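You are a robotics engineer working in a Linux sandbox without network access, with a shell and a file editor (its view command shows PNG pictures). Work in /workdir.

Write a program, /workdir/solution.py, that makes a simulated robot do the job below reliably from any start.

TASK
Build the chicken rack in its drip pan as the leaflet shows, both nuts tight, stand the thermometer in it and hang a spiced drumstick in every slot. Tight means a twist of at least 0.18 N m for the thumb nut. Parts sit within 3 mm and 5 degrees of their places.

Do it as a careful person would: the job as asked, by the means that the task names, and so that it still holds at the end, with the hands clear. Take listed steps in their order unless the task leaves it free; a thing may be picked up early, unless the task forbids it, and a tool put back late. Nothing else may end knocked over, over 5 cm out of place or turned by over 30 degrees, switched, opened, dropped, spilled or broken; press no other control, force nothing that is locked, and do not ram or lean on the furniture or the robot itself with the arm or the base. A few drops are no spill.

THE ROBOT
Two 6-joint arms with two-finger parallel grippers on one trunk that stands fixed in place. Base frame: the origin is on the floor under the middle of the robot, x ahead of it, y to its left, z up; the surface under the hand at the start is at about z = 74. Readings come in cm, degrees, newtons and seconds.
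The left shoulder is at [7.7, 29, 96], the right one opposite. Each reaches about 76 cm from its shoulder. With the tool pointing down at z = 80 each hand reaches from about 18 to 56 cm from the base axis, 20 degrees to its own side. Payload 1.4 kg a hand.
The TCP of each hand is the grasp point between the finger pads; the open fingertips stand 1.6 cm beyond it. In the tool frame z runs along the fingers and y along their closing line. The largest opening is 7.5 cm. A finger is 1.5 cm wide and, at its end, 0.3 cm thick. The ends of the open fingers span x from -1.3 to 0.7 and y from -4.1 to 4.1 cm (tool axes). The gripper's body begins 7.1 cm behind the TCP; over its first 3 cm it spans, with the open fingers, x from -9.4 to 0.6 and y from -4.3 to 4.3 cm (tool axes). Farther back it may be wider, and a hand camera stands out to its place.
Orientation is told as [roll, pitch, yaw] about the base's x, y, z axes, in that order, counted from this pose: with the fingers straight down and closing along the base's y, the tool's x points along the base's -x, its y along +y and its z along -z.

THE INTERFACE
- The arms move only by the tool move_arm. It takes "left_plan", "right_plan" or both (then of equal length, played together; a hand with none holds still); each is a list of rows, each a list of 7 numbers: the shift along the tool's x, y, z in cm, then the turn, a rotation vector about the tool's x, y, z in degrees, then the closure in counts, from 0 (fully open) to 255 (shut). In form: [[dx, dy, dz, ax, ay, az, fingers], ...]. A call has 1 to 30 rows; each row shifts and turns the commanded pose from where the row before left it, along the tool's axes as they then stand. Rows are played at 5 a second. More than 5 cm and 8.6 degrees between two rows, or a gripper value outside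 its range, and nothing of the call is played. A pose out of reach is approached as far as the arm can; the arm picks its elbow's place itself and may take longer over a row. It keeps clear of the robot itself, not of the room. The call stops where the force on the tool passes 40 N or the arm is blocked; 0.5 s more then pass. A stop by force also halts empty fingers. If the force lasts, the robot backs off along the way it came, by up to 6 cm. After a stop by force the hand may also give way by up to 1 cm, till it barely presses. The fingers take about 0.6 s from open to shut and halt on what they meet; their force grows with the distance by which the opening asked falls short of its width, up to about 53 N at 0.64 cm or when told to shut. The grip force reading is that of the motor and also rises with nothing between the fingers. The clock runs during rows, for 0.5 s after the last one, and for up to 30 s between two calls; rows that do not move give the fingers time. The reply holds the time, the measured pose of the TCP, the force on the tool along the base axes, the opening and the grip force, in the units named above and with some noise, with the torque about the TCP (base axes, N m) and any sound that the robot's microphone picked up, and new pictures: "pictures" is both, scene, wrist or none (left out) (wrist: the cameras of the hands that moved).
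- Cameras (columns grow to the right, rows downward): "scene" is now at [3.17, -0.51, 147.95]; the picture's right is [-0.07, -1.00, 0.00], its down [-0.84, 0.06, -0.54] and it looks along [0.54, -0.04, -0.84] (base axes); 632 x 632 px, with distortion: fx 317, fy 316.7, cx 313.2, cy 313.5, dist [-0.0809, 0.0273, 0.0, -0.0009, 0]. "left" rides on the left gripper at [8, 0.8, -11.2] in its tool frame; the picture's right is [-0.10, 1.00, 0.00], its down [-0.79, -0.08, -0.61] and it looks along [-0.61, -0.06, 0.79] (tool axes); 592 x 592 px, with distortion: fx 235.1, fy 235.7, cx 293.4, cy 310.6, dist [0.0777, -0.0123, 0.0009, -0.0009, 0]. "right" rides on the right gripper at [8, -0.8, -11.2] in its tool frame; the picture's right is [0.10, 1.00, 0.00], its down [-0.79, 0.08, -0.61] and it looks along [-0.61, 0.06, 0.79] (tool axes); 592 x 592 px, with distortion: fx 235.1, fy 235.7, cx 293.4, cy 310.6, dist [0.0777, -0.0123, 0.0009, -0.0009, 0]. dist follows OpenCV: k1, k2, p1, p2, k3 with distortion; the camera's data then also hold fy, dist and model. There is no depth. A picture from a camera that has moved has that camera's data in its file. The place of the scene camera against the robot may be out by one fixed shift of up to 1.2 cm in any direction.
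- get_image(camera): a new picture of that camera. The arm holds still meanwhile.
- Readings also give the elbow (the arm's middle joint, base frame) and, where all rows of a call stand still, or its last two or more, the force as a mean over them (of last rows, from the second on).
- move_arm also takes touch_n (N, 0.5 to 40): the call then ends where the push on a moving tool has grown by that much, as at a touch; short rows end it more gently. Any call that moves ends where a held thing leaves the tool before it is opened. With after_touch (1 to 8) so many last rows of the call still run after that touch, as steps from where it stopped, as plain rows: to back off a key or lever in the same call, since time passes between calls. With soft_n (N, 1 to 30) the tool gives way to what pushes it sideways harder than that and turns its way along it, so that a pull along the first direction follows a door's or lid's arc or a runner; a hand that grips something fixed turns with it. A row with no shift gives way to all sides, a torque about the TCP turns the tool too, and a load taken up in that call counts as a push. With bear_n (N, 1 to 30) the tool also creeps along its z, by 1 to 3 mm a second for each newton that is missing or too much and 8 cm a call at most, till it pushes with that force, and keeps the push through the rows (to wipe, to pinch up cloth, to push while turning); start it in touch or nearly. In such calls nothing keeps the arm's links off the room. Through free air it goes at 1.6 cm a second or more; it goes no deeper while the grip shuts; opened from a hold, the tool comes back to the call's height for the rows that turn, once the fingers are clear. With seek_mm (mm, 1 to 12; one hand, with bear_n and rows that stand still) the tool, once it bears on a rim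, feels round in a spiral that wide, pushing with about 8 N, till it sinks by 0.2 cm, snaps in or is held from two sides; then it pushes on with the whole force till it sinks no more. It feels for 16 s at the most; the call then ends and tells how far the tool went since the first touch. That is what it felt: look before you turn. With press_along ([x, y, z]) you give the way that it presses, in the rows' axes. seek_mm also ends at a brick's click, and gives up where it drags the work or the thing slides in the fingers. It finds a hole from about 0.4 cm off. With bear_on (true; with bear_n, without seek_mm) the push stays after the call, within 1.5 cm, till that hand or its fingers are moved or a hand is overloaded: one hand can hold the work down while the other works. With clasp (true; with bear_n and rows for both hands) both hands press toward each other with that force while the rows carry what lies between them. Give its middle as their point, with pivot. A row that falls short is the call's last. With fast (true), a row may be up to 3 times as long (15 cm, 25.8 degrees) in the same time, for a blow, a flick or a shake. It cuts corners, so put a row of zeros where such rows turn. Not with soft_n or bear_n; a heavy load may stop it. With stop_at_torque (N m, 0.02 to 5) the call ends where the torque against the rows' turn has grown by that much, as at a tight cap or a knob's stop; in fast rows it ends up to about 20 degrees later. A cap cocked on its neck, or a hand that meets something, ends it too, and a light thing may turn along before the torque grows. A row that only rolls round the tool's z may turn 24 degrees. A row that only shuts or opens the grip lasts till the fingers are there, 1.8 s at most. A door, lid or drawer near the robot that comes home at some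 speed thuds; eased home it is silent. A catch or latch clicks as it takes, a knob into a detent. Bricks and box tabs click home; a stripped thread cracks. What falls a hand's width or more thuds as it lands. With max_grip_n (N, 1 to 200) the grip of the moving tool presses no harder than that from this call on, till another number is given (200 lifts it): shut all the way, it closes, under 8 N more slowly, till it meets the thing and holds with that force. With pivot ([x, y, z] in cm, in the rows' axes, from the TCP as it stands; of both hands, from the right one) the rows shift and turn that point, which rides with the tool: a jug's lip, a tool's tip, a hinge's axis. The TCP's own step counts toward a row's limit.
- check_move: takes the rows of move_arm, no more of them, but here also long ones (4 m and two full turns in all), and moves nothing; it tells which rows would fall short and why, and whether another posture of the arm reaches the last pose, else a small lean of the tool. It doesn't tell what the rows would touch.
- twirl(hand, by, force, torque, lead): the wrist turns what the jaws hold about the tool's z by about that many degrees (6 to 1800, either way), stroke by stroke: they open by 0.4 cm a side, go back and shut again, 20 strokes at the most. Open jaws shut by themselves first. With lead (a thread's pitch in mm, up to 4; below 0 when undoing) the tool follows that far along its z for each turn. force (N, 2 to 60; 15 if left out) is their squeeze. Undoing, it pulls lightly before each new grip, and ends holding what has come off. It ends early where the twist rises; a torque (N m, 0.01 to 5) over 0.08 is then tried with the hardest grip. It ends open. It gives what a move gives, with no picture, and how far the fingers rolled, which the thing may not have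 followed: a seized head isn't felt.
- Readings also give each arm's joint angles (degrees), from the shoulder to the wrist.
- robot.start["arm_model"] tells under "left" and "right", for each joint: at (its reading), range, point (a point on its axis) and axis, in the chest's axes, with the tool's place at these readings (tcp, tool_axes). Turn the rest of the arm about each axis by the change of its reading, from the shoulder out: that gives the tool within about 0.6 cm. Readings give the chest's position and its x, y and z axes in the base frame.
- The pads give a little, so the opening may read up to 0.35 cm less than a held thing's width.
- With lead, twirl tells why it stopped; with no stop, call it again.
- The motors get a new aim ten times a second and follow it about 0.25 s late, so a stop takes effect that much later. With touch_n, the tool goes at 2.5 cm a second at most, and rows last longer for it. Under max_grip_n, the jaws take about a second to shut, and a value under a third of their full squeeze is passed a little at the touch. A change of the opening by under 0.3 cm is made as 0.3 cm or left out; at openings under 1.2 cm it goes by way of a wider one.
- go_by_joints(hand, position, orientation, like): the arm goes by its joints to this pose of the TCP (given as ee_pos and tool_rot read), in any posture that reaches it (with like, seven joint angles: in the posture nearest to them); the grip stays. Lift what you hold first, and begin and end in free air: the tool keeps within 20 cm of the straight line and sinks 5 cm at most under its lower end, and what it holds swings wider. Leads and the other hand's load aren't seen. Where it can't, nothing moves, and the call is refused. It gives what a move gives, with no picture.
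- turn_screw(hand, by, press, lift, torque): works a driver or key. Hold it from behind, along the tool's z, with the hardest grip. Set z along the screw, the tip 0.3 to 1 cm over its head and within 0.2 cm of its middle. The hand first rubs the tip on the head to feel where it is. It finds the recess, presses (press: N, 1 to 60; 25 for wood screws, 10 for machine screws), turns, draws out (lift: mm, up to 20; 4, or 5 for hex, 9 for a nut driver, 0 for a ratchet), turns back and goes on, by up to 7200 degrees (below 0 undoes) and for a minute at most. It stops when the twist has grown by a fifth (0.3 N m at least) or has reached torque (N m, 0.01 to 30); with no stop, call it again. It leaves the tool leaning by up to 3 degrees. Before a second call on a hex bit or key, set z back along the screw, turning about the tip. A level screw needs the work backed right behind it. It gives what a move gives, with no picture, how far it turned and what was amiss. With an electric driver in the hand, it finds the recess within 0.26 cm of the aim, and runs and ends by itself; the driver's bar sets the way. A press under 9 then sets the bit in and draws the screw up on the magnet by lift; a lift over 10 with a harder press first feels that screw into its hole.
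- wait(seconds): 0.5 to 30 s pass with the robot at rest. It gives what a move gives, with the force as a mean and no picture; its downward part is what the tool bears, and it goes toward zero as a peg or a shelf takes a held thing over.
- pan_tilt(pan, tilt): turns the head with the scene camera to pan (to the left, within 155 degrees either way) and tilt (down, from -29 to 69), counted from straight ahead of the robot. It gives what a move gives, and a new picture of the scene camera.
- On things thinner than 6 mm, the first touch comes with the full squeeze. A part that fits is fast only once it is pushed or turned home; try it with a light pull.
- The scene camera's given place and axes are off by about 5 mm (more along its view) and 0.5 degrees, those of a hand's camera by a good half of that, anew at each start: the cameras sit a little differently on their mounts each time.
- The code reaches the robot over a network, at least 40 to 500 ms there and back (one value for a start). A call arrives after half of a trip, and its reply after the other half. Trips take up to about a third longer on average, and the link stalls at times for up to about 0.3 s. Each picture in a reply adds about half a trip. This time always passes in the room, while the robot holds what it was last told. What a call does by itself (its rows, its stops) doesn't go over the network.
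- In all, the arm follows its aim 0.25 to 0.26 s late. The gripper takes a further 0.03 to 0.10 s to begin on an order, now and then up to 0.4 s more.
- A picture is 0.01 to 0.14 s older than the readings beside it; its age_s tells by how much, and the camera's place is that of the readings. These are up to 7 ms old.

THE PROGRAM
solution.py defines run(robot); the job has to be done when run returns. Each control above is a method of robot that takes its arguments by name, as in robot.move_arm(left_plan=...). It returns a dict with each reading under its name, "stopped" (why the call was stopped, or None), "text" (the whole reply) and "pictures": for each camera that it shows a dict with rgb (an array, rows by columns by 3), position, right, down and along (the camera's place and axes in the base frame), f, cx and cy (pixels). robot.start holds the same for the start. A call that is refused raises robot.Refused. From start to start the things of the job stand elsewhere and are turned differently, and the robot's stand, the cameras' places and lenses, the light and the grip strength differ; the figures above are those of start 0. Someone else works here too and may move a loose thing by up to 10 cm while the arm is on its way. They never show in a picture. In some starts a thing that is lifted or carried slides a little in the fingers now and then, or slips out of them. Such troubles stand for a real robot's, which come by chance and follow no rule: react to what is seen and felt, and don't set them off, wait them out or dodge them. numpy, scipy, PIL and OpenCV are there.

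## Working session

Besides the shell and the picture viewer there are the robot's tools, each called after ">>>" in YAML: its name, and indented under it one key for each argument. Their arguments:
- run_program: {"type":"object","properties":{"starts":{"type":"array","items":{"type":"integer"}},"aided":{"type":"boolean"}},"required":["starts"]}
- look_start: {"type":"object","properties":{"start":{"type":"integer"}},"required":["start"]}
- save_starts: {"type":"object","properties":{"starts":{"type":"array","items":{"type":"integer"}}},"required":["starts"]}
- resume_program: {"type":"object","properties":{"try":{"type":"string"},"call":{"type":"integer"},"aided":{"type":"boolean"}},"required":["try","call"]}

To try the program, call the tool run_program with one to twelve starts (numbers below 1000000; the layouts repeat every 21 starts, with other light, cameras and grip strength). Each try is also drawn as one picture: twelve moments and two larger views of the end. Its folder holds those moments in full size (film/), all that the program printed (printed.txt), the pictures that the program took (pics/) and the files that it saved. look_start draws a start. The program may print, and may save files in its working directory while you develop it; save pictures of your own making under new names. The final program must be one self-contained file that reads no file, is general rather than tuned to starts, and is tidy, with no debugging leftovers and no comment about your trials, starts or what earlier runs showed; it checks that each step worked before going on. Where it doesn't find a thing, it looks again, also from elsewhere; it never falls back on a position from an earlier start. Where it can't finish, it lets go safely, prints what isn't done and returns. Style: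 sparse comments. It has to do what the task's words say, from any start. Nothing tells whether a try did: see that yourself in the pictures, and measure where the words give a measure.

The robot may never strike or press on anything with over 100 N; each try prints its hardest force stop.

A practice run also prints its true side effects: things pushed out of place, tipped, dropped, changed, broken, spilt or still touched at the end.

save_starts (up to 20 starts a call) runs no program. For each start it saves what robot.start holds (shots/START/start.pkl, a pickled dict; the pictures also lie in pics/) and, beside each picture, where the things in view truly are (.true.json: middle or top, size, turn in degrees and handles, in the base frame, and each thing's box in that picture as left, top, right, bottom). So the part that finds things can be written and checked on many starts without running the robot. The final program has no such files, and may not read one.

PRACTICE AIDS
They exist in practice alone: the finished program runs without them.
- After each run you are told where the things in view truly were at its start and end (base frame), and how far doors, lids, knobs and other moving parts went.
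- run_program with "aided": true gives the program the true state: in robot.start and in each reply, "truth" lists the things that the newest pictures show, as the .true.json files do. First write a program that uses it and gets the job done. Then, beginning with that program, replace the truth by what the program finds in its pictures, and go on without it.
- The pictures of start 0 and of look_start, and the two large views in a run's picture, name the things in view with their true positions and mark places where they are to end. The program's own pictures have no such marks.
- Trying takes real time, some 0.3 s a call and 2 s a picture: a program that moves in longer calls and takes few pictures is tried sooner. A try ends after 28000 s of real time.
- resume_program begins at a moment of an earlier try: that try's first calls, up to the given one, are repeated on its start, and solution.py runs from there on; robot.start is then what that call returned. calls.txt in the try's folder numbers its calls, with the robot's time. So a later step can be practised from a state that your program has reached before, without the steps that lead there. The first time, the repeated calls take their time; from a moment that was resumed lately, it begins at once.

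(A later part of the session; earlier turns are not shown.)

```bash
cd /workdir; ls; ls runs | tail -20; wc -l src/* x/*
```

```text
ed.py
mk.sh
old
pics
runs
shots
solution.py
src
start0
v
x
024_start3
025_start3
026_start0
026_start1
026_start10
026_start2
026_start4
026_start5
026_start6
026_start7
026_start8
026_start9
027_start11
027_start12
027_start13
027_start14
027_start15
027_start16
027_start17
027_start19
    91 src/a_geom.py
   144 src/b_shape.py
   173 src/c_parts.py
   117 src/d_arm.py
   115 src/e_vision.py
   443 src/f_world.py
   173 src/g_find.py
   247 src/h_motion.py
   116 src/i_grasp.py
   150 src/j_look.py
   217 src/k_carry.py
   345 src/l_job.py
    25 x/cal.py
   106 x/dev.py
    58 x/e1.py
   137 x/e2.py
    15 x/e3.py
    34 x/e4.py
    27 x/e5.py
    22 x/e6.py
    38 x/e7.py
    10 x/e8.py
     7 x/full.py
   129 x/job.py
  2939 total
```

```bash
cd /workdir; grep -E "STEP|TROUBLE|TEXT|Trace|END" runs/027_start*/dbg.txt | cut -c1-260 | sed 's#runs/027_##; s#/dbg.txt##' | head -150
```

```text
start11:  26 STEP the far upright 70.5 43.4
start11:  65 STEP the near upright 146.8 117.3
start11:  98 STEP the brace 206.4 190.4
start11: 213 TROUBLE the brace does not sit right ['fit_brace2143', 'leave2080']
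start11: 214 STEP the brace 278.0 421.6
start11: 300 TEXT False ['heard: thud']
start11: 363 TROUBLE the brace did not go in ['fit_brace2141', 'seat2065']
start11: 367 STEP the brace 513.5 651.8
start11: 417 TROUBLE the brace does not sit right ['fit_brace2143', 'leave2080']
start11: 418 STEP the brace 701.3 726.2
start11: 466 TROUBLE the brace does not sit right ['fit_brace2143', 'leave2080']
start11: 470 END ['the brace', 'the rail', 'the near nut', 'the far nut', 'the thermometer', 'drumstick 1', 'drumstick 2', 'drumstick 3', 'drumstick 4', 'drumstick 5', 'drumstick 6', 'drumstick 7', 'drumstick 8', 'drumstick 9', 'drumstick 10']
start12:  23 STEP the far upright 67.4 44.3
start12:  54 STEP the near upright 134.4 112.5
start12:  87 STEP the brace 202.2 180.2
start12: 152 TROUBLE the brace does not sit right ['fit_brace2143', 'leave2080']
start12: 153 STEP the brace 317.6 339.4
start12: 204 TROUBLE the brace does not sit right ['fit_brace2143', 'leave2080']
start12: 205 STEP the brace 388.4 441.9
start12: 327 TROUBLE the brace does not sit right ['fit_brace2143', 'leave2080']
start12: 328 STEP the brace 506.4 695.0
start12: 378 TEXT stopped in row 4 (left hand): the arm was blocked; the commanded pose is now the measured one ['stops so far: 1', 'stopped in row 4 (left hand): the arm was blocked; the commanded pose is now the measured one']
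start12: 378 TROUBLE stopped in row 4 (left hand): the arm was blocked; the commanded pose is now the measured one ['fit_brace2139', 'seat2049', 'settle1470', 'nudge1478', 'follow1432', 'play1394']
start12: 379 TEXT False ['stops so far: 1']
start12: 380 TEXT False ['stops so far: 1']
start12: 381 TEXT False ['stops so far: 1']
start12: 381 TROUBLE there is no place for the brace ['discard1920']
start12: 382 TEXT False ['stops so far: 1']
start12: 383 TEXT False ['stops so far: 1']
start12: 384 TEXT False ['stops so far: 1']
start12: 384 END ['the brace', 'the rail', 'the near nut', 'the far nut', 'the thermometer', 'drumstick 1', 'drumstick 2', 'drumstick 3', 'drumstick 4', 'drumstick 5', 'drumstick 6', 'drumstick 7', 'drumstick 8', 'drumstick 9', 'drumstick 10']
start13:  22 STEP the far upright 56.0 36.6
start13:  69 STEP the near upright 137.1 97.6
start13: 106 STEP the brace 204.1 181.0
start13: 204 STEP the rail 285.2 391.8
start13: 256 STEP the near nut 467.7 481.3
start13: 344 TEXT stopped in row 13 (right hand): the torque grew by the amount asked; the commanded pose is now the measured one ['stopped in row 13 (right hand): the torque grew by the amount asked; the commanded pose is now the measured one
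start13: 358 TEXT out of reach ['right hand out of reach, approached as far as the arm can: row 1 (row 1: joint 6 at its end (1 is at the shoulder); short by 0.5 cm and 6.0 degrees)']
start13: 358 TROUBLE out of reach ['fit_nut2180', 'tighten2222', 'settle1470', 'nudge1478', 'follow1432', 'play1394']
start13: 359 STEP the near nut 720.9 523.8
start13: 372 TEXT stopped in row 6 (right hand): the torque grew by the amount asked; the commanded pose is now the measured one ['stopped in row 6 (right hand): the torque grew by the amount asked; the commanded pose is now the measured one']
start13: 392 TEXT stopped in row 11 (right hand): the held thing left the tool; the commanded pose is now the measured one ['stopped in row 11 (right hand): the held thing left the tool; the commanded pose is now the measured one']
start13: 392 TROUBLE stopped in row 11 (right hand): the held thing left the tool; the commanded pose is now the measured one ['fit_nut2180', 'tighten2229', 'swing2203', 'follow1432', 'play1394']
start13: 394 STEP the near nut 797.0 523.8
start13: 403 TEXT stopped in row 4 (right hand): the torque grew by the amount asked; the commanded pose is now the measured one ['stopped in row 4 (right hand): the torque grew by the amount asked; the commanded pose is now the measured one']
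start13: 418 TEXT stopped in row 11 (right hand): the held thing left the tool; the commanded pose is now the measured one ['stopped in row 11 (right hand): the held thing left the tool; the commanded pose is now the measured one']
start13: 418 TROUBLE stopped in row 11 (right hand): the held thing left the tool; the commanded pose is now the measured one ['fit_nut2180', 'tighten2229', 'swing2203', 'follow1432', 'play1394']
start13: 420 STEP the near nut 845.6 523.8
start13: 429 TEXT stopped in row 4 (right hand): the torque grew by the amount asked; the commanded pose is now the measured one ['stopped in row 4 (right hand): the torque grew by the amount asked; the commanded pose is now the measured one']
start13: 440 TEXT stopped in row 15 (right hand): the held thing left the tool; the commanded pose is now the measured one ['stopped in row 15 (right hand): the held thing left the tool; the commanded pose is now the measured one']
start13: 440 TROUBLE stopped in row 15 (right hand): the held thing left the tool; the commanded pose is now the measured one ['fit_nut2180', 'tighten2229', 'swing2203', 'follow1432', 'play1394']
start13: 446 END ['the near nut', 'the far nut', 'the thermometer', 'drumstick 1', 'drumstick 2', 'drumstick 3', 'drumstick 4', 'drumstick 5', 'drumstick 6', 'drumstick 7', 'drumstick 8', 'drumstick 9', 'drumstick 10'] sim 904.0 wall 1426.8460
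start14:  21 STEP the far upright 57.1 38.2
start14:  39 TROUBLE no free way for the left arm ['fit_upright2117', 'bring1948', 'travel1437', 'route1370']
start14:  40 STEP the far upright 70.4 105.2
start14:  40 TROUBLE no free way for the left arm ['fit_upright2117', 'bring1948', 'travel1437', 'route1370']
start14:  41 STEP the far upright 70.4 110.3
start14:  41 TROUBLE no free way for the left arm ['fit_upright2117', 'bring1948', 'travel1437', 'route1370']
start14:  42 STEP the far upright 70.4 115.7
start14:  45 TEXT stopped in row 8 (left hand): the held thing left the tool; the commanded pose is now the measured one ['stopped in row 8 (left hand): the held thing left the tool; the commanded pose is now the measured one']
start14:  45 TROUBLE stopped in row 8 (left hand): the held thing left the tool; the commanded pose is now the measured one ['fit_upright2117', 'bring1948', 'travel1441', 'follow1432', 'play1394']
start14: 118 TROUBLE the upright cannot be found ['recover1986', 'seek1769']
start14: 119 END ['the far upright', 'the near upright', 'the brace', 'the rail', 'the near nut', 'the far nut', 'the thermometer', 'drumstick 1', 'drumstick 2', 'drumstick 3', 'drumstick 4', 'drumstick 5', 'drumstick 6', 'drumstick 7', 'drums
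start15:  24 STEP the far upright 60.4 37.6
start15:  58 STEP the near upright 118.7 102.9
start15:  93 STEP the brace 181.4 158.6
start15: 145 STEP the rail 242.8 263.3
start15: 189 STEP the near nut 312.8 332.6
start15: 278 TEXT stopped in row 16 (right hand): the torque grew by the amount asked; the commanded pose is now the measured one ['stopped in row 16 (right hand): the torque grew by the amount asked; the commanded pose is now the measured one
start15: 288 TEXT stopped in row 3 (right hand): the torque grew by the amount asked; the commanded pose is now the measured one ['stopped in row 3 (right hand): the torque grew by the amount asked; the commanded pose is now the measured one']
start15: 301 TEXT stopped in row 4 (right hand): the torque grew by the amount asked; the commanded pose is now the measured one ['stopped in row 4 (right hand): the torque grew by the amount asked; the commanded pose is now the measured one']
start15: 311 TEXT stopped in row 12 (right hand): the held thing left the tool; the commanded pose is now the measured one ['stopped in row 12 (right hand): the held thing left the tool; the commanded pose is now the measured one']
start15: 311 TROUBLE stopped in row 12 (right hand): the held thing left the tool; the commanded pose is now the measured one ['fit_nut2180', 'tighten2229', 'swing2203', 'follow1432', 'play1394']
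start15: 314 STEP the near nut 603.2 600.0
start15: 323 TEXT stopped in row 5 (right hand): the torque grew by the amount asked; the commanded pose is now the measured one ['stopped in row 5 (right hand): the torque grew by the amount asked; the commanded pose is now the measured one']
start15: 341 TEXT stopped in row 18 (right hand): the held thing left the tool; the commanded pose is now the measured one ['stopped in row 18 (right hand): the held thing left the tool; the commanded pose is now the measured one']
start15: 341 TROUBLE stopped in row 18 (right hand): the held thing left the tool; the commanded pose is now the measured one ['fit_nut2180', 'tighten2229', 'swing2203', 'follow1432', 'play1394']
start15: 343 STEP the near nut 662.8 600.0
start15: 353 TEXT stopped in row 4 (right hand): the torque grew by the amount asked; the commanded pose is now the measured one ['stopped in row 4 (right hand): the torque grew by the amount asked; the commanded pose is now the measured one']
start15: 363 TEXT stopped in row 20 (right hand): the held thing left the tool; the commanded pose is now the measured one ['stopped in row 20 (right hand): the held thing left the tool; the commanded pose is now the measured one']
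start15: 363 TROUBLE stopped in row 20 (right hand): the held thing left the tool; the commanded pose is now the measured one ['fit_nut2180', 'tighten2229', 'swing2203', 'follow1432', 'play1394']
start15: 365 STEP the near nut 709.3 600.0
start15: 376 TEXT stopped in row 4 (right hand): the torque grew by the amount asked; the commanded pose is now the measured one ['stopped in row 4 (right hand): the torque grew by the amount asked; the commanded pose is now the measured one']
start15: 390 TEXT stopped in row 6 (right hand): the torque grew by the amount asked; the commanded pose is now the measured one ['stopped in row 6 (right hand): the torque grew by the amount asked; the commanded pose is now the measured one']
start15: 401 TEXT stopped in row 19 (right hand): the held thing left the tool; the commanded pose is now the measured one ['stopped in row 19 (right hand): the held thing left the tool; the commanded pose is now the measured one']
start15: 401 TROUBLE stopped in row 19 (right hand): the held thing left the tool; the commanded pose is now the measured one ['fit_nut2180', 'tighten2229', 'swing2203', 'follow1432', 'play1394']
start15: 406 END ['the near nut', 'the far nut', 'the thermometer', 'drumstick 1', 'drumstick 2', 'drumstick 3', 'drumstick 4', 'drumstick 5', 'drumstick 6', 'drumstick 7', 'drumstick 8', 'drumstick 9', 'drumstick 10'] sim 800.5 wall 1222.8468
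start16:  24 STEP the far upright 64.0 41.1
start16:  60 STEP the near upright 122.4 105.3
start16:  92 STEP the brace 173.5 160.3
start16: 141 STEP the rail 232.1 246.5
start16: 147 TROUBLE the rail is not where it was ['fit_rail2153', 'bring1940', 'take1873', 'confirm1653']
start16: 157 STEP the rail 252.8 287.3
start16: 201 STEP the near nut 334.5 350.0
start16: 296 TEXT stopped in row 13 (right hand): the torque grew by the amount asked; the commanded pose is now the measured one ['stopped in row 13 (right hand): the torque grew by the amount asked; the commanded pose is now the measured one
start16: 311 TEXT out of reach ['right hand out of reach, approached as far as the arm can: row 1 (row 1: joint 6 at its end (1 is at the shoulder); short by 1.0 cm and 4.0 degrees)']
start16: 311 TROUBLE out of reach ['fit_nut2180', 'tighten2222', 'settle1470', 'nudge1478', 'follow1432', 'play1394']
start16: 312 STEP the near nut 582.9 397.4
start16: 323 TEXT stopped in row 4 (right hand): the torque grew by the amount asked; the commanded pose is now the measured one ['stopped in row 4 (right hand): the torque grew by the amount asked; the commanded pose is now the measured one']
start16: 337 TEXT out of reach ['right hand out of reach, approached as far as the arm can: row 1 (row 1: joint 6 at its end (1 is at the shoulder); short by 0.5 cm and 1.0 degrees)']
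start16: 337 TROUBLE out of reach ['fit_nut2180', 'tighten2222', 'settle1470', 'nudge1478', 'follow1432', 'play1394']
start16: 338 STEP the near nut 632.6 397.4
start16: 348 TEXT stopped in row 7 (right hand): the torque grew by the amount asked; the commanded pose is now the measured one ['stopped in row 7 (right hand): the torque grew by the amount asked; the commanded pose is now the measured one']
start16: 353 TEXT stopped in row 4 (right hand): the torque grew by the amount asked; the commanded pose is now the measured one ['stopped in row 4 (right hand): the torque grew by the amount asked; the commanded pose is now the measured one']
start16: 365 TEXT stopped in row 3 (right hand): the torque grew by the amount asked; the commanded pose is now the measured one ['stopped in row 3 (right hand): the torque grew by the amount asked; the commanded pose is now the measured one']
start16: 376 TEXT stopped in row 3 (right hand): the torque grew by the amount asked; the commanded pose is now the measured one ['stopped in row 3 (right hand): the torque grew by the amount asked; the commanded pose is now the measured one']
start16: 386 TEXT stopped in row 4 (right hand): the torque grew by the amount asked; the commanded pose is now the measured one ['stopped in row 4 (right hand): the torque grew by the amount asked; the commanded pose is now the measured one']
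start16: 401 TEXT stopped in row 17 (right hand): the held thing left the tool; the commanded pose is now the measured one ['stopped in row 17 (right hand): the held thing left the tool; the commanded pose is now the measured one']
start16: 401 TROUBLE stopped in row 17 (right hand): the held thing left the tool; the commanded pose is now the measured one ['fit_nut2180', 'tighten2229', 'swing2203', 'follow1432', 'play1394']
start16: 403 STEP the near nut 759.7 397.4
start16: 413 TEXT stopped in row 4 (right hand): the torque grew by the amount asked; the commanded pose is now the measured one ['stopped in row 4 (right hand): the torque grew by the amount asked; the commanded pose is now the measured one']
start16: 419 TEXT stopped in row 16 (right hand): the torque grew by the amount asked; the commanded pose is now the measured one ['stopped in row 16 (right hand): the torque grew by the amount asked; the commanded pose is now the measured one
start16: 432 TEXT stopped in row 3 (right hand): the torque grew by the amount asked; the commanded pose is now the measured one ['stopped in row 3 (right hand): the torque grew by the amount asked; the commanded pose is now the measured one']
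start16: 442 TEXT stopped in row 5 (right hand): the torque grew by the amount asked; the commanded pose is now the measured one ['stopped in row 5 (right hand): the torque grew by the amount asked; the commanded pose is now the measured one']
start16: 454 TEXT stopped in row 17 (right hand): the held thing left the tool; the commanded pose is now the measured one ['stopped in row 17 (right hand): the held thing left the tool; the commanded pose is now the measured one']
start16: 454 TROUBLE stopped in row 17 (right hand): the held thing left the tool; the commanded pose is now the measured one ['fit_nut2180', 'tighten2229', 'swing2203', 'follow1432', 'play1394']
start16: 460 END ['the near nut', 'the far nut', 'the thermometer', 'drumstick 1', 'drumstick 2', 'drumstick 3', 'drumstick 4', 'drumstick 5', 'drumstick 6', 'drumstick 7', 'drumstick 8', 'drumstick 9', 'drumstick 10'] sim 878.3 wall 1300.1610
start17:  25 STEP the far upright 66.1 38.0
start17:  68 STEP the near upright 138.4 107.7
start17: 113 STEP the brace 213.1 185.9
start17: 180 TROUBLE the brace does not sit right ['fit_brace2143', 'leave2080']
start17: 181 STEP the brace 313.8 336.7
start17: 232 STEP the rail 411.5 399.2
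start17: 243 TEXT stopped in row 6 (left hand): the held thing left the tool; the commanded pose is now the measured one ['stopped in row 6 (left hand): the held thing left the tool; the commanded pose is now the measured one']
start17: 243 TROUBLE stopped in row 6 (left hand): the held thing left the tool; the commanded pose is now the measured one ['fit_rail2153', 'bring1941', 'glide1452', 'follow1432', 'play1394']
start17: 257 STEP the rail 420.9 465.0
start17: 299 STEP the near nut 513.9 528.0
start17: 440 TEXT stopped in row 13 (right hand): the torque grew by the amount asked; the commanded pose is now the measured one ['stopped in row 13 (right hand): the torque grew by the amount asked; the commanded pose is now the measured one
start17: 454 TEXT out of reach ['right hand out of reach, approached as far as the arm can: row 1 (row 1: joint 6 at its end (1 is at the shoulder); short by 0.2 cm and 3.0 degrees)']
start17: 454 TROUBLE out of reach ['fit_nut2180', 'tighten2222', 'settle1470', 'nudge1478', 'follow1432', 'play1394']
start17: 455 STEP the near nut 852.1 586.0
start17: 467 TEXT stopped in row 4 (right hand): the torque grew by the amount asked; the commanded pose is now the measured one ['stopped in row 4 (right hand): the torque grew by the amount asked; the commanded pose is now the measured one']
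start17: 481 TEXT stopped in row 16 (right hand): the held thing left the tool; the commanded pose is now the measured one ['stopped in row 16 (right hand): the held thing left the tool; the commanded pose is now the measured one']
start17: 481 TROUBLE stopped in row 16 (right hand): the held thing left the tool; the commanded pose is now the measured one ['fit_nut2180', 'tighten2229', 'swing2203', 'follow1432', 'play1394']
start17: 483 STEP the near nut 909.5 586.0
start17: 493 TEXT stopped in row 6 (right hand): the torque grew by the amount asked; the commanded pose is now the measured one ['stopped in row 6 (right hand): the torque grew by the amount asked; the commanded pose is now the measured one']
start17: 504 TEXT out of reach ['right hand out of reach, approached as far as the arm can: row 5 (row 5: joint 6 at its end (1 is at the shoulder); short by 0.4 cm and 1.0 degrees)']
start17: 504 TROUBLE out of reach ['fit_nut2180', 'tighten2222', 'settle1470', 'nudge1478', 'follow1432', 'play1394']
start17: 505 STEP the near nut 952.8 586.0
start17: 519 TEXT stopped in row 6 (right hand): the torque grew by the amount asked; the commanded pose is now the measured one ['stopped in row 6 (right hand): the torque grew by the amount asked; the commanded pose is now the measured one']
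start17: 547 TEXT stopped in row 17 (right hand): the held thing left the tool; the commanded pose is now the measured one ['stopped in row 17 (right hand): the held thing left the tool; the commanded pose is now the measured one']
start17: 547 TROUBLE stopped in row 17 (right hand): the held thing left the tool; the commanded pose is now the measured one ['fit_nut2180', 'tighten2229', 'swing2203', 'follow1432', 'play1394']
start17: 553 END ['the near nut', 'the far nut', 'the thermometer', 'drumstick 1', 'drumstick 2', 'drumstick 3', 'drumstick 4', 'drumstick 5', 'drumstick 6', 'drumstick 7', 'drumstick 8', 'drumstick 9', 'drumstick 10'] sim 1061.3 wall 1581.041
start19:  23 STEP the far upright 62.9 43.8
start19:  60 STEP the near upright 131.6 104.2
start19:  90 STEP the brace 182.7 170.5
start19: 177 TROUBLE the brace does not sit right ['fit_brace2143', 'leave2080']
start19: 178 STEP the brace 287.5 323.1
start19: 225 STEP the rail 405.0 377.7
start19: 282 STEP the near nut 465.6 495.0
```

```bash
cd /workdir; cat src/l_job.py
```

```text
# ---------------------------------------------------------------- the job

RAIL = FLOOR + SHOULDER
BOSS = 2.0
HANG = PLATE - 4.48
NUT_TRAVEL = 0.6
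PITCH = 0.08
SNUG, TIGHT = 0.2, 0.33
PAN_RANGE = (35.0, 52.0)


def bridging(T, half, near, far):
    """The pose T with its near and far ends raised."""
    return T @ pose((near + far) / 2 * Z, Ry(math.degrees((near - far) / (2 * half))))


class Job(Carrier):
    def in_pan(self, *point):
        return self.world.pose(self.pan) @ pose(point)

    def post(self, end):
        return max(self.world.all('upright'), key=lambda t: end * t.local[0, 3])

    def across(self, height, level):
        """The pose midway between the uprights, as they stand at that height."""
        near, far = (apply(self.world.pose(self.post(end)), height * Z) for end in (-1, 1))
        T = self.in_pan(0, 0, level)
        return pose(np.r_[(near + far)[:2] / 2, T[2, 3]], Rz(heading(far - near) - heading(T[:, 0])) @ T[:3, :3])

    def watch(self, arm, points):
        """Brings up the other hand for a second view; gives both cameras."""
        other = self.arms[arm.other]
        self.face(other, points, 16, 35, 15, np.mean(points, 0) - self.world.camera(arm.hand)[0][:3, 3])
        return [arm.hand, other.hand]

    def seat(self, entry, cameras, within, tip=(0, 0, 0), size=(0.25, 0.25, 0), swing=0):
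        """Lowers a tip of the held thing into the opening that it meets at the entry pose, feeling about if need be."""
        arm, thing = self.hop.arm, self.hop.thing

        def point():
            return apply(thing.local, tip)

        def height():
            return self.miss(entry(), tip)[2]

        def at(offset):
            return self.aim(shifted(entry(), offset))

        for attempt in range(7):
            line = arm.rates(point())[:3, 1] / arm.rates(point())[2, 1]
            steep = angle(line, Z) < 17
            line = line if steep else Z
            offset = 0.06 * math.sqrt(attempt) * (Rz(137 * attempt) @ X) * np.sign(size) + 0.45 * line
            if attempt and steep:
                arm.dip(height() - 0.45, point())
            else:
                arm.glide(at(offset), point=point())
            for _ in range(3):
                self.confirm(cameras, self.pan, thing)
                say('  over', self.miss(shifted(entry(), offset), tip))  # DEV
                if arm.settle(at(offset), point(), within, line) < 2.5:
                    break
            for k in range(2):
                if height() > -0.35 and steep:
                    arm.dip(height() + 0.55, point())
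                elif height() > -0.35:
                    arm.glide(at(-0.55 * Z), 0.25, 0 * Z, point())
                say('  dip' if steep else '  down', self.miss(entry(), tip), arm.force)  # DEV
                if height() > -0.2 and not k and (swing or attempt % 2 or not steep or not size[0]):
                    arm.stir(at((height() - 0.05) * Z), point(), size, 0.6 + 0.1 * attempt, swing)
                    say('  stir', self.miss(entry(), tip), arm.force)  # DEV
            if height() < -0.3:
                self.confirm(cameras, self.pan, thing)
                say('  seen', self.miss(entry(), tip))  # DEV
                if height() < -0.25 and norm(self.miss(entry(), tip)[:2]) < 0.45:
                    return
        raise Trouble('the %s did not go in' % thing.kind)

    def leave(self, goal, cameras, tips, within):
        """Lets go of the held thing and checks that it sits in its place."""
        world, thing = self.world, self.hop.thing
        self.let_go(self.pan)
        self.jostle()
        world.loosen(thing, (0.08, 0.08, 0.15, 1, 0.7, 0.5))
        for _ in range(2):
            self.confirm(cameras, self.pan, thing)
            say('  left', *[gap(goal(), world.pose(thing), tip)[:3] for tip in tips])  # DEV
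            if all((abs(gap(goal(), world.pose(thing), tip)[:3]) < within).all() for tip in tips):
                thing.done = True
                return thing
            world.unsettle(thing, 0.15)
        raise Trouble('the %s does not sit right' % thing.kind)

    def jostle(self):
        """Allows for the play of the uprights in their seats."""
        for t in self.world.all('upright'):
            if t.done:
                self.world.loosen(t, (0.04, 0.04, 0, 0.03, 0.03, 0.3))

    def shift_pan(self, goal):
        world, T = self.world, self.world.pose(self.pan)
        way = [between(T, goal, 0.5), goal]
        hop = cheapest(self.hops(self.pan, self.options(self.pan, [T, T], 1.6), self.options(self.pan, way, 1.0), way))
        if not hop:
            raise Trouble('there is no grip on the pan')
        self.take(hop)
        hop.arm.glide(self.aim(goal), 0.4, 2 * unit(gap(T, goal)[:3]))
        self.let_go()
        T = world.pose(self.pan)
        world.put(self.pan, pose((*T[:2, 3], TABLE), Rz(heading(T[:, 0]))), lying(0.4, 1.5))
        self.confirm([hop.arm.hand], self.pan)

    def place_pan(self):
        """Draws the pan a little way, if that is needed to reach all of the rack."""
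        T = self.world.pose(self.pan)
        if self.pan.done or PAN_RANGE[0] < T[0, 3] < PAN_RANGE[1]:
            return
        if self.hop:
            self.discard()
        way = np.clip(T[0, 3] + 4 * np.sign(PAN_RANGE[0] - T[0, 3]), PAN_RANGE[0], PAN_RANGE[1] + 1) - T[0, 3]
        goals = [shifted(T, way * Rz(a) @ X) for a in range(-20, 21, 5)]
        self.shift_pan(max(goals, key=lambda goal: room_for(self.world, self.pan, goal)))
        self.pan.done = True

    def fit_upright(self, end):
        def goal():
            return self.in_pan(end * SPAN, 0, FLOOR)

        arm = self.bring('upright', lambda: from_above(goal()))
        cameras = self.watch(arm, apply(goal(), [(0, -4, 1), (0, 4, 1)]))
        self.confirm(cameras, self.pan, arm.load)
        self.seat(lambda: shifted(goal(), (SEAT - FLOOR) * Z), cameras, (0.07, 0.07, 0.25, 1, 1.5, 0.5))
        arm.glide(self.aim(goal()), 0.25, -Z)
        thing = self.leave(goal, cameras, [(0, -5, 0), (0, 5, 0), (0, 0, 8)], 0.3)
        self.world.assume(thing, lambda T: [*T[:2, 2], T[2, 3] - FLOOR], [0.001, 0.001, 0.03])

    def fit_brace(self):
        def goal(near=0.0, far=0.0):
            return bridging(self.across(CHEEK, FLOOR + FOOT + 0.6), 12.5, near, far)

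        def way():
            return [goal() @ T for T in (pose((0, 4, 6), Ry(-13)), pose((0, 0, 5), Ry(-13)), pose(1.8 * Z), pose())]

        arm = self.bring('brace', way)
        cameras = self.watch(arm, apply(goal(), [(-12, 0, 1), (-10, 0, 3)]))
        for k in (0, 1) if self.miss(goal())[2] > 4 else ():
            self.confirm(cameras, self.pan, arm.load)
            arm.glide(self.aim(way()[k]))
            arm.settle(self.aim(way()[k]), arm.load.local[:3, 3], (0.08, 0.2, 0.25, 2, 1, 0.7))
        self.confirm(cameras, self.pan, arm.load)
        self.seat(lambda: goal(1, 2.1), cameras, (0.12, 0.07, 0.25, 2, 0.8, 0.7), -12.5 * X, (0, 0.3, 0))
        cameras = self.watch(arm, apply(goal(), [(12, 0, 1), (10, 0, 1)]))
        self.seat(lambda: goal(0.1, 1), cameras, (0.15, 0.08, 0.3, 2, 1, 1), 12.5 * X, (0, 0.35, 0))
        arm.glide(self.aim(goal()), 0.25, -Z)
        self.leave(goal, cameras, [-12 * X, 12 * X], (0.5, 0.4, 0.3))

    def fit_rail(self):
        def goal():
            return self.across(STUD_TOP, RAIL)

        def onto(end, near, far):
            T = bridging(goal(), SPAN, near, far)
            return shifted(T, (apply(self.world.pose(self.post(end)), STUD_TOP * Z) - apply(T, end * SPAN * X)) * [1, 1, 0])

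        arm, stud = self.bring('rail', lambda: from_above(goal())), STUD_TOP - SHOULDER
        cameras = self.watch(arm, apply(goal(), [(-SPAN, 0, 1), (-SPAN, 0, -2), (-12, 0, 4)]))
        self.confirm(cameras, self.pan, arm.load)
        self.seat(lambda: onto(-1, stud, stud + 1.3), cameras, (0.04, 0.04, 0.25, 2, 0.8, 0.4), -SPAN * X)
        cameras = self.watch(arm, apply(goal(), [(SPAN, 0, 1), (SPAN, 0, -2), (12, 0, 2.5)]))
        self.seat(lambda: onto(1, 0.3, stud), cameras, (0.04, 0.04, 0.25, 2, 0.6, 0.7), SPAN * X)
        arm.glide(self.aim(goal()), 0.25, -Z)
        self.leave(goal, cameras, [(x, y, 0) for x in (-SPAN, SPAN) for y in (-2, 2)], 0.3)

    def rack_part(self, kind, point):
        return next((t for t in self.world.all(kind) if t.known and t.parent is self.pan and norm(t.local[:3, 3] - point) < 2), None)

    def fit_nut(self, end):
        def goal(height=0.0):
            return pose(apply(self.world.pose(self.post(end)), (SHOULDER + PLATE + height) * Z))

        nut = self.rack_part('nut', (end * SPAN, 0, RAIL + PLATE))
        if not nut or gap(goal(), self.world.pose(nut))[2] > NUT_TRAVEL + 0.3:
            arm = self.bring('nut', lambda: from_above(goal()))
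            nut = arm.load
            cameras = self.watch(arm, apply(goal(), [Z]))
            self.confirm(cameras, self.pan, nut)
            first, last = sweep(arm, nut, goal()[:3, 3], inv(nut.local))
            swing = np.clip((first - last) / 2 - abs(wrap((first + last) / 2)), 5, 35)
            self.seat(lambda: goal(1.15), cameras, (0.04, 0.04, 0.25, 2, 2, 30), size=(0.17, 0.17, 0), swing=swing)
            arm.glide(self.aim(goal(NUT_TRAVEL)), 0.25, -Z)
            self.leave(lambda: goal(NUT_TRAVEL), cameras, [0 * Z, 2 * Z], 0.3).done = False
        self.tighten(nut, goal)

    def tighten(self, nut, goal):
        """Screws the nut down stroke by stroke, until it twice withstands the full torque."""
        world = self.world
        options = [(arm, grip.pose, *sweep(arm, nut, goal()[:3, 3], grip.pose))
                   for arm in self.arms.values() for grip in GRIPS['nut'] if grip.pose[2, 2] < -0.25]
        arm, grip, first, last = max(options, key=lambda o: min(o[2] - o[3], 200) * (150 - angle(o[1][:3, 2], -Z))
                                     - norm(o[0].tool[:3, 3] - goal()[:3, 3]))
        if first - last < 10:
            raise Trouble('the nut is out of reach')
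        point, opening = inv(grip)[:3, 3], 4.2
        say('TURN', arm.hand, first, last, angle(grip[:3, 2], -Z))  # DEV

        def tool(a):
            return pose(world.pose(nut)[:3, 3], Rz(a)) @ grip

        def now():
            return (first + last) / 2 + wrap(heading((arm.tool @ inv(grip))[:, 0]) - (first + last) / 2)

        def swing(to, pace, push=None, **options):
            a = now()
            rows = max(abs(to - a) / pace, abs(arm.solve(tool(to)) - arm.q)[:5].max() / 5)
            arm.follow(arm.solve(np.array([tool(a + t * (to - a)) for t in eased(3 + int(rows))])), 0, push, point,
                       fast=bool(abs(to - a) > 5 * (3 + int(rows))), **options)

        middle = (first + last) / 2
        away = unit(Z - tool(middle)[:3, 2])
        if arm.clearance(arm.solve(np.array([shifted(tool(a), BACK * away) for a in (first, middle, last)]))).min() < 2:
            self.park(self.arms[arm.other])
        arm.jaws(opening)
        arm.travel(arm.solve(shifted(tool(middle), BACK * away)))
        self.confirm([arm.hand], self.pan, nut)
        arm.glide(tool(middle))
        turned, stops = 0, 0
        for stroke in itertools.count():
            start, finish = (min(first, middle + 25), max(last, middle - 25)) if stops else (first, last)
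            swing(start, 15)
            if stroke % 4 == 0 or stops:
                world.loosen(nut, (0.02, 0.02, 0.05, 0, 0, 0))
                self.look([arm.hand], self.pan)
                world.assume(nut, lambda T: [*T[:2, 2], *(T[:2, 3] - apply(inv(world.pose(self.pan)), goal()[:3, 3])[:2])], [0.005] * 2 + [0.03] * 2)
            arm.settle(tool(start), point, (0.15, 0.15, 0.15, 2, 2, 10))
            arm.jaws(0, 45 if stops else 30)
            if not 2.4 < arm.width < 3.2:
                nut.lost = True
                raise Trouble('the fingers missed the nut')
            start = now()
            try:
                swing(finish, 2.2 if stops else 13, -Z, stop_at_torque=TIGHT if stops else SNUG)
                stops = 0
            except Tight:
                stops += 1
            turned += start - now()
            say('  stroke %.0f sum %.0f' % (start - now(), turned), stops, 'h %.2f' % gap(goal(), world.pose(nut))[2], gap(tool(now()), arm.tool, point)[:5], arm.force, arm.reply[arm.hand + '_ft_torque'], arm.width)  # DEV
            nut.local = shifted(nut.local, -min(PITCH * (start - now()) / 360, max(gap(goal(), world.pose(nut))[2], 0)) * Z)
            arm.closure = round(255 * (1 - opening / OPEN))
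            arm.play([], 1)
            if stops == 3 or turned > 1.6 * 360 * NUT_TRAVEL / PITCH:
                break
        arm.glide(shifted(arm.tool, BACK * unit(Z - arm.tool[:3, 2])))
        self.jostle()
        self.confirm([arm.hand], self.pan, nut)
        if stops < 3 or gap(goal(), world.pose(nut))[2] > 0.25:
            raise Trouble('the nut is not tight')
        nut.done = True

    def fit_thermometer(self):
        def goal(height=0.0):
            return pose(apply(self.world.pose(self.world.one('rail')), BOSS * Z) + (height - 2.95) * Z)

        arm = self.bring('thermometer', lambda: [goal(9.5), goal(4.5), goal()])
        cameras = self.watch(arm, apply(goal(), [3 * Z, 7 * Z]))
        self.confirm(cameras, self.pan, arm.load)
        if self.miss(goal())[2] > 6:
            self.seat(lambda: goal(7.1), cameras, (0.06, 0.06, 0.25, 2, 2, 30), -4.15 * Z)
        for height in (5, 3, 1.5, 0):
            arm.glide(self.aim(goal(height)), 0.4, 0 * Z)
            say('  down', self.miss(goal()), arm.force)  # DEV
        self.leave(goal, cameras, [3.5 * Z], 0.3)

    def hang_drumstick(self, side, x):
        def goal(out=3.15, height=0.0):
            T = self.world.pose(self.world.one('rail'))
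            return pose(apply(T, (x, side * out, 0)) + (HANG + height) * Z)

        arm, neck = self.bring('drumstick', lambda: [goal(out, 0.9) for out in (7.5, 5, 3.15)]), 3.6 * Z
        thing = arm.load
        self.confirm([arm.hand], self.pan, thing)
        arm.glide(self.aim(goal(5.8, 0.9)))
        self.confirm([arm.hand], self.pan, thing)
        arm.settle(self.aim(goal(5.8, 0.9)), apply(thing.local, neck), (0.1, 0.3, 0.15, 5, 5, 10))
        arm.glide(self.aim(goal(3.1, 0.9)), 0.5, 0 * Z)
        say('  in', self.miss(goal(), neck), arm.force)  # DEV
        if norm(self.miss(goal(), neck)[:2]) > 0.6:
            raise Trouble('the drumstick did not go into its slot')
        arm.dip(self.miss(goal(), neck)[2] - 0.2, apply(thing.local, neck))
        self.let_go(self.pan)
        self.world.put(thing, goal(), np.zeros(6), self.pan)
        self.world.loosen(thing, (0.1, 0.3, 0.1, 3, 3, 0), about=apply(goal(), KNOB * Z))
        self.confirm([arm.hand], self.pan, thing)
        say('  hung', gap(goal(), self.world.pose(thing), KNOB * Z))  # DEV
        if (abs(gap(goal(), self.world.pose(thing), KNOB * Z)[:3]) > (0.5, 1.0, 0.5)).any():
            raise Trouble('the drumstick does not hang right')
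        thing.done = True

    def steps(self):
        """The leaflet's steps: their names, the part and where it ends in the pan, and what does it."""
        ends = {1: 'far', -1: 'near'}
        for end in (1, -1):
            yield 'the %s upright' % ends[end], 'upright', (end * SPAN, 0, FLOOR), functools.partial(self.fit_upright, end)
        yield 'the brace', 'brace', (0, 0, FLOOR + FOOT + 0.6), self.fit_brace
        yield 'the rail', 'rail', (0, 0, RAIL), self.fit_rail
        for end in (-1, 1):
            yield 'the %s nut' % ends[end], 'nut', (end * SPAN, 0, RAIL + PLATE), functools.partial(self.fit_nut, end)
        yield 'the thermometer', 'thermometer', (0, 0, RAIL + BOSS - 2.95), self.fit_thermometer
        for n, (side, x) in enumerate(itertools.product((-1, 1), SLOTS[::-1]), 1):
            yield 'drumstick %d' % n, 'drumstick', (x, side * 3.3, RAIL + HANG), functools.partial(self.hang_drumstick, side, x)

    def open_steps(self):
        parts = [(name, self.rack_part(kind, point), action) for name, kind, point, action in self.steps()]
        return {name: action for name, part, action in parts if not (part and part.done)}

    def attempt(self, action):
        try:
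            action()
            return True
        except Trouble as trouble:
            self.trouble = trouble
            say('TROUBLE', trouble, [f.name + str(f.lineno) for f in traceback.extract_tb(trouble.__traceback__)[1:] if f.name[-1] != '2'])  # DEV
            return False

    def work(self):
        for hand in HANDS:
            self.world.see_fingers(self.world.view(hand, self.robot.start['pictures'][hand]))
        if any(self.attempt(self.survey) for _ in range(3)):
            self.build()

    def build(self):
        tries = collections.Counter()
        while self.open_steps():
            name, action = next(iter(self.open_steps().items()))
            tries[name] += 1
            if tries[name] > 4:
                break
            say('STEP', name, self.arms['right'].reply['time'], self.arms['left'].reply['time']); checkpoint(self, name)  # DEV
            if not (self.attempt(self.place_pan) and self.attempt(action)):
                any(self.attempt(self.recover) for _ in range(2))
        if self.hop:
            self.attempt(self.discard)
        for arm in self.arms.values():
            self.attempt(functools.partial(self.park, arm))
```

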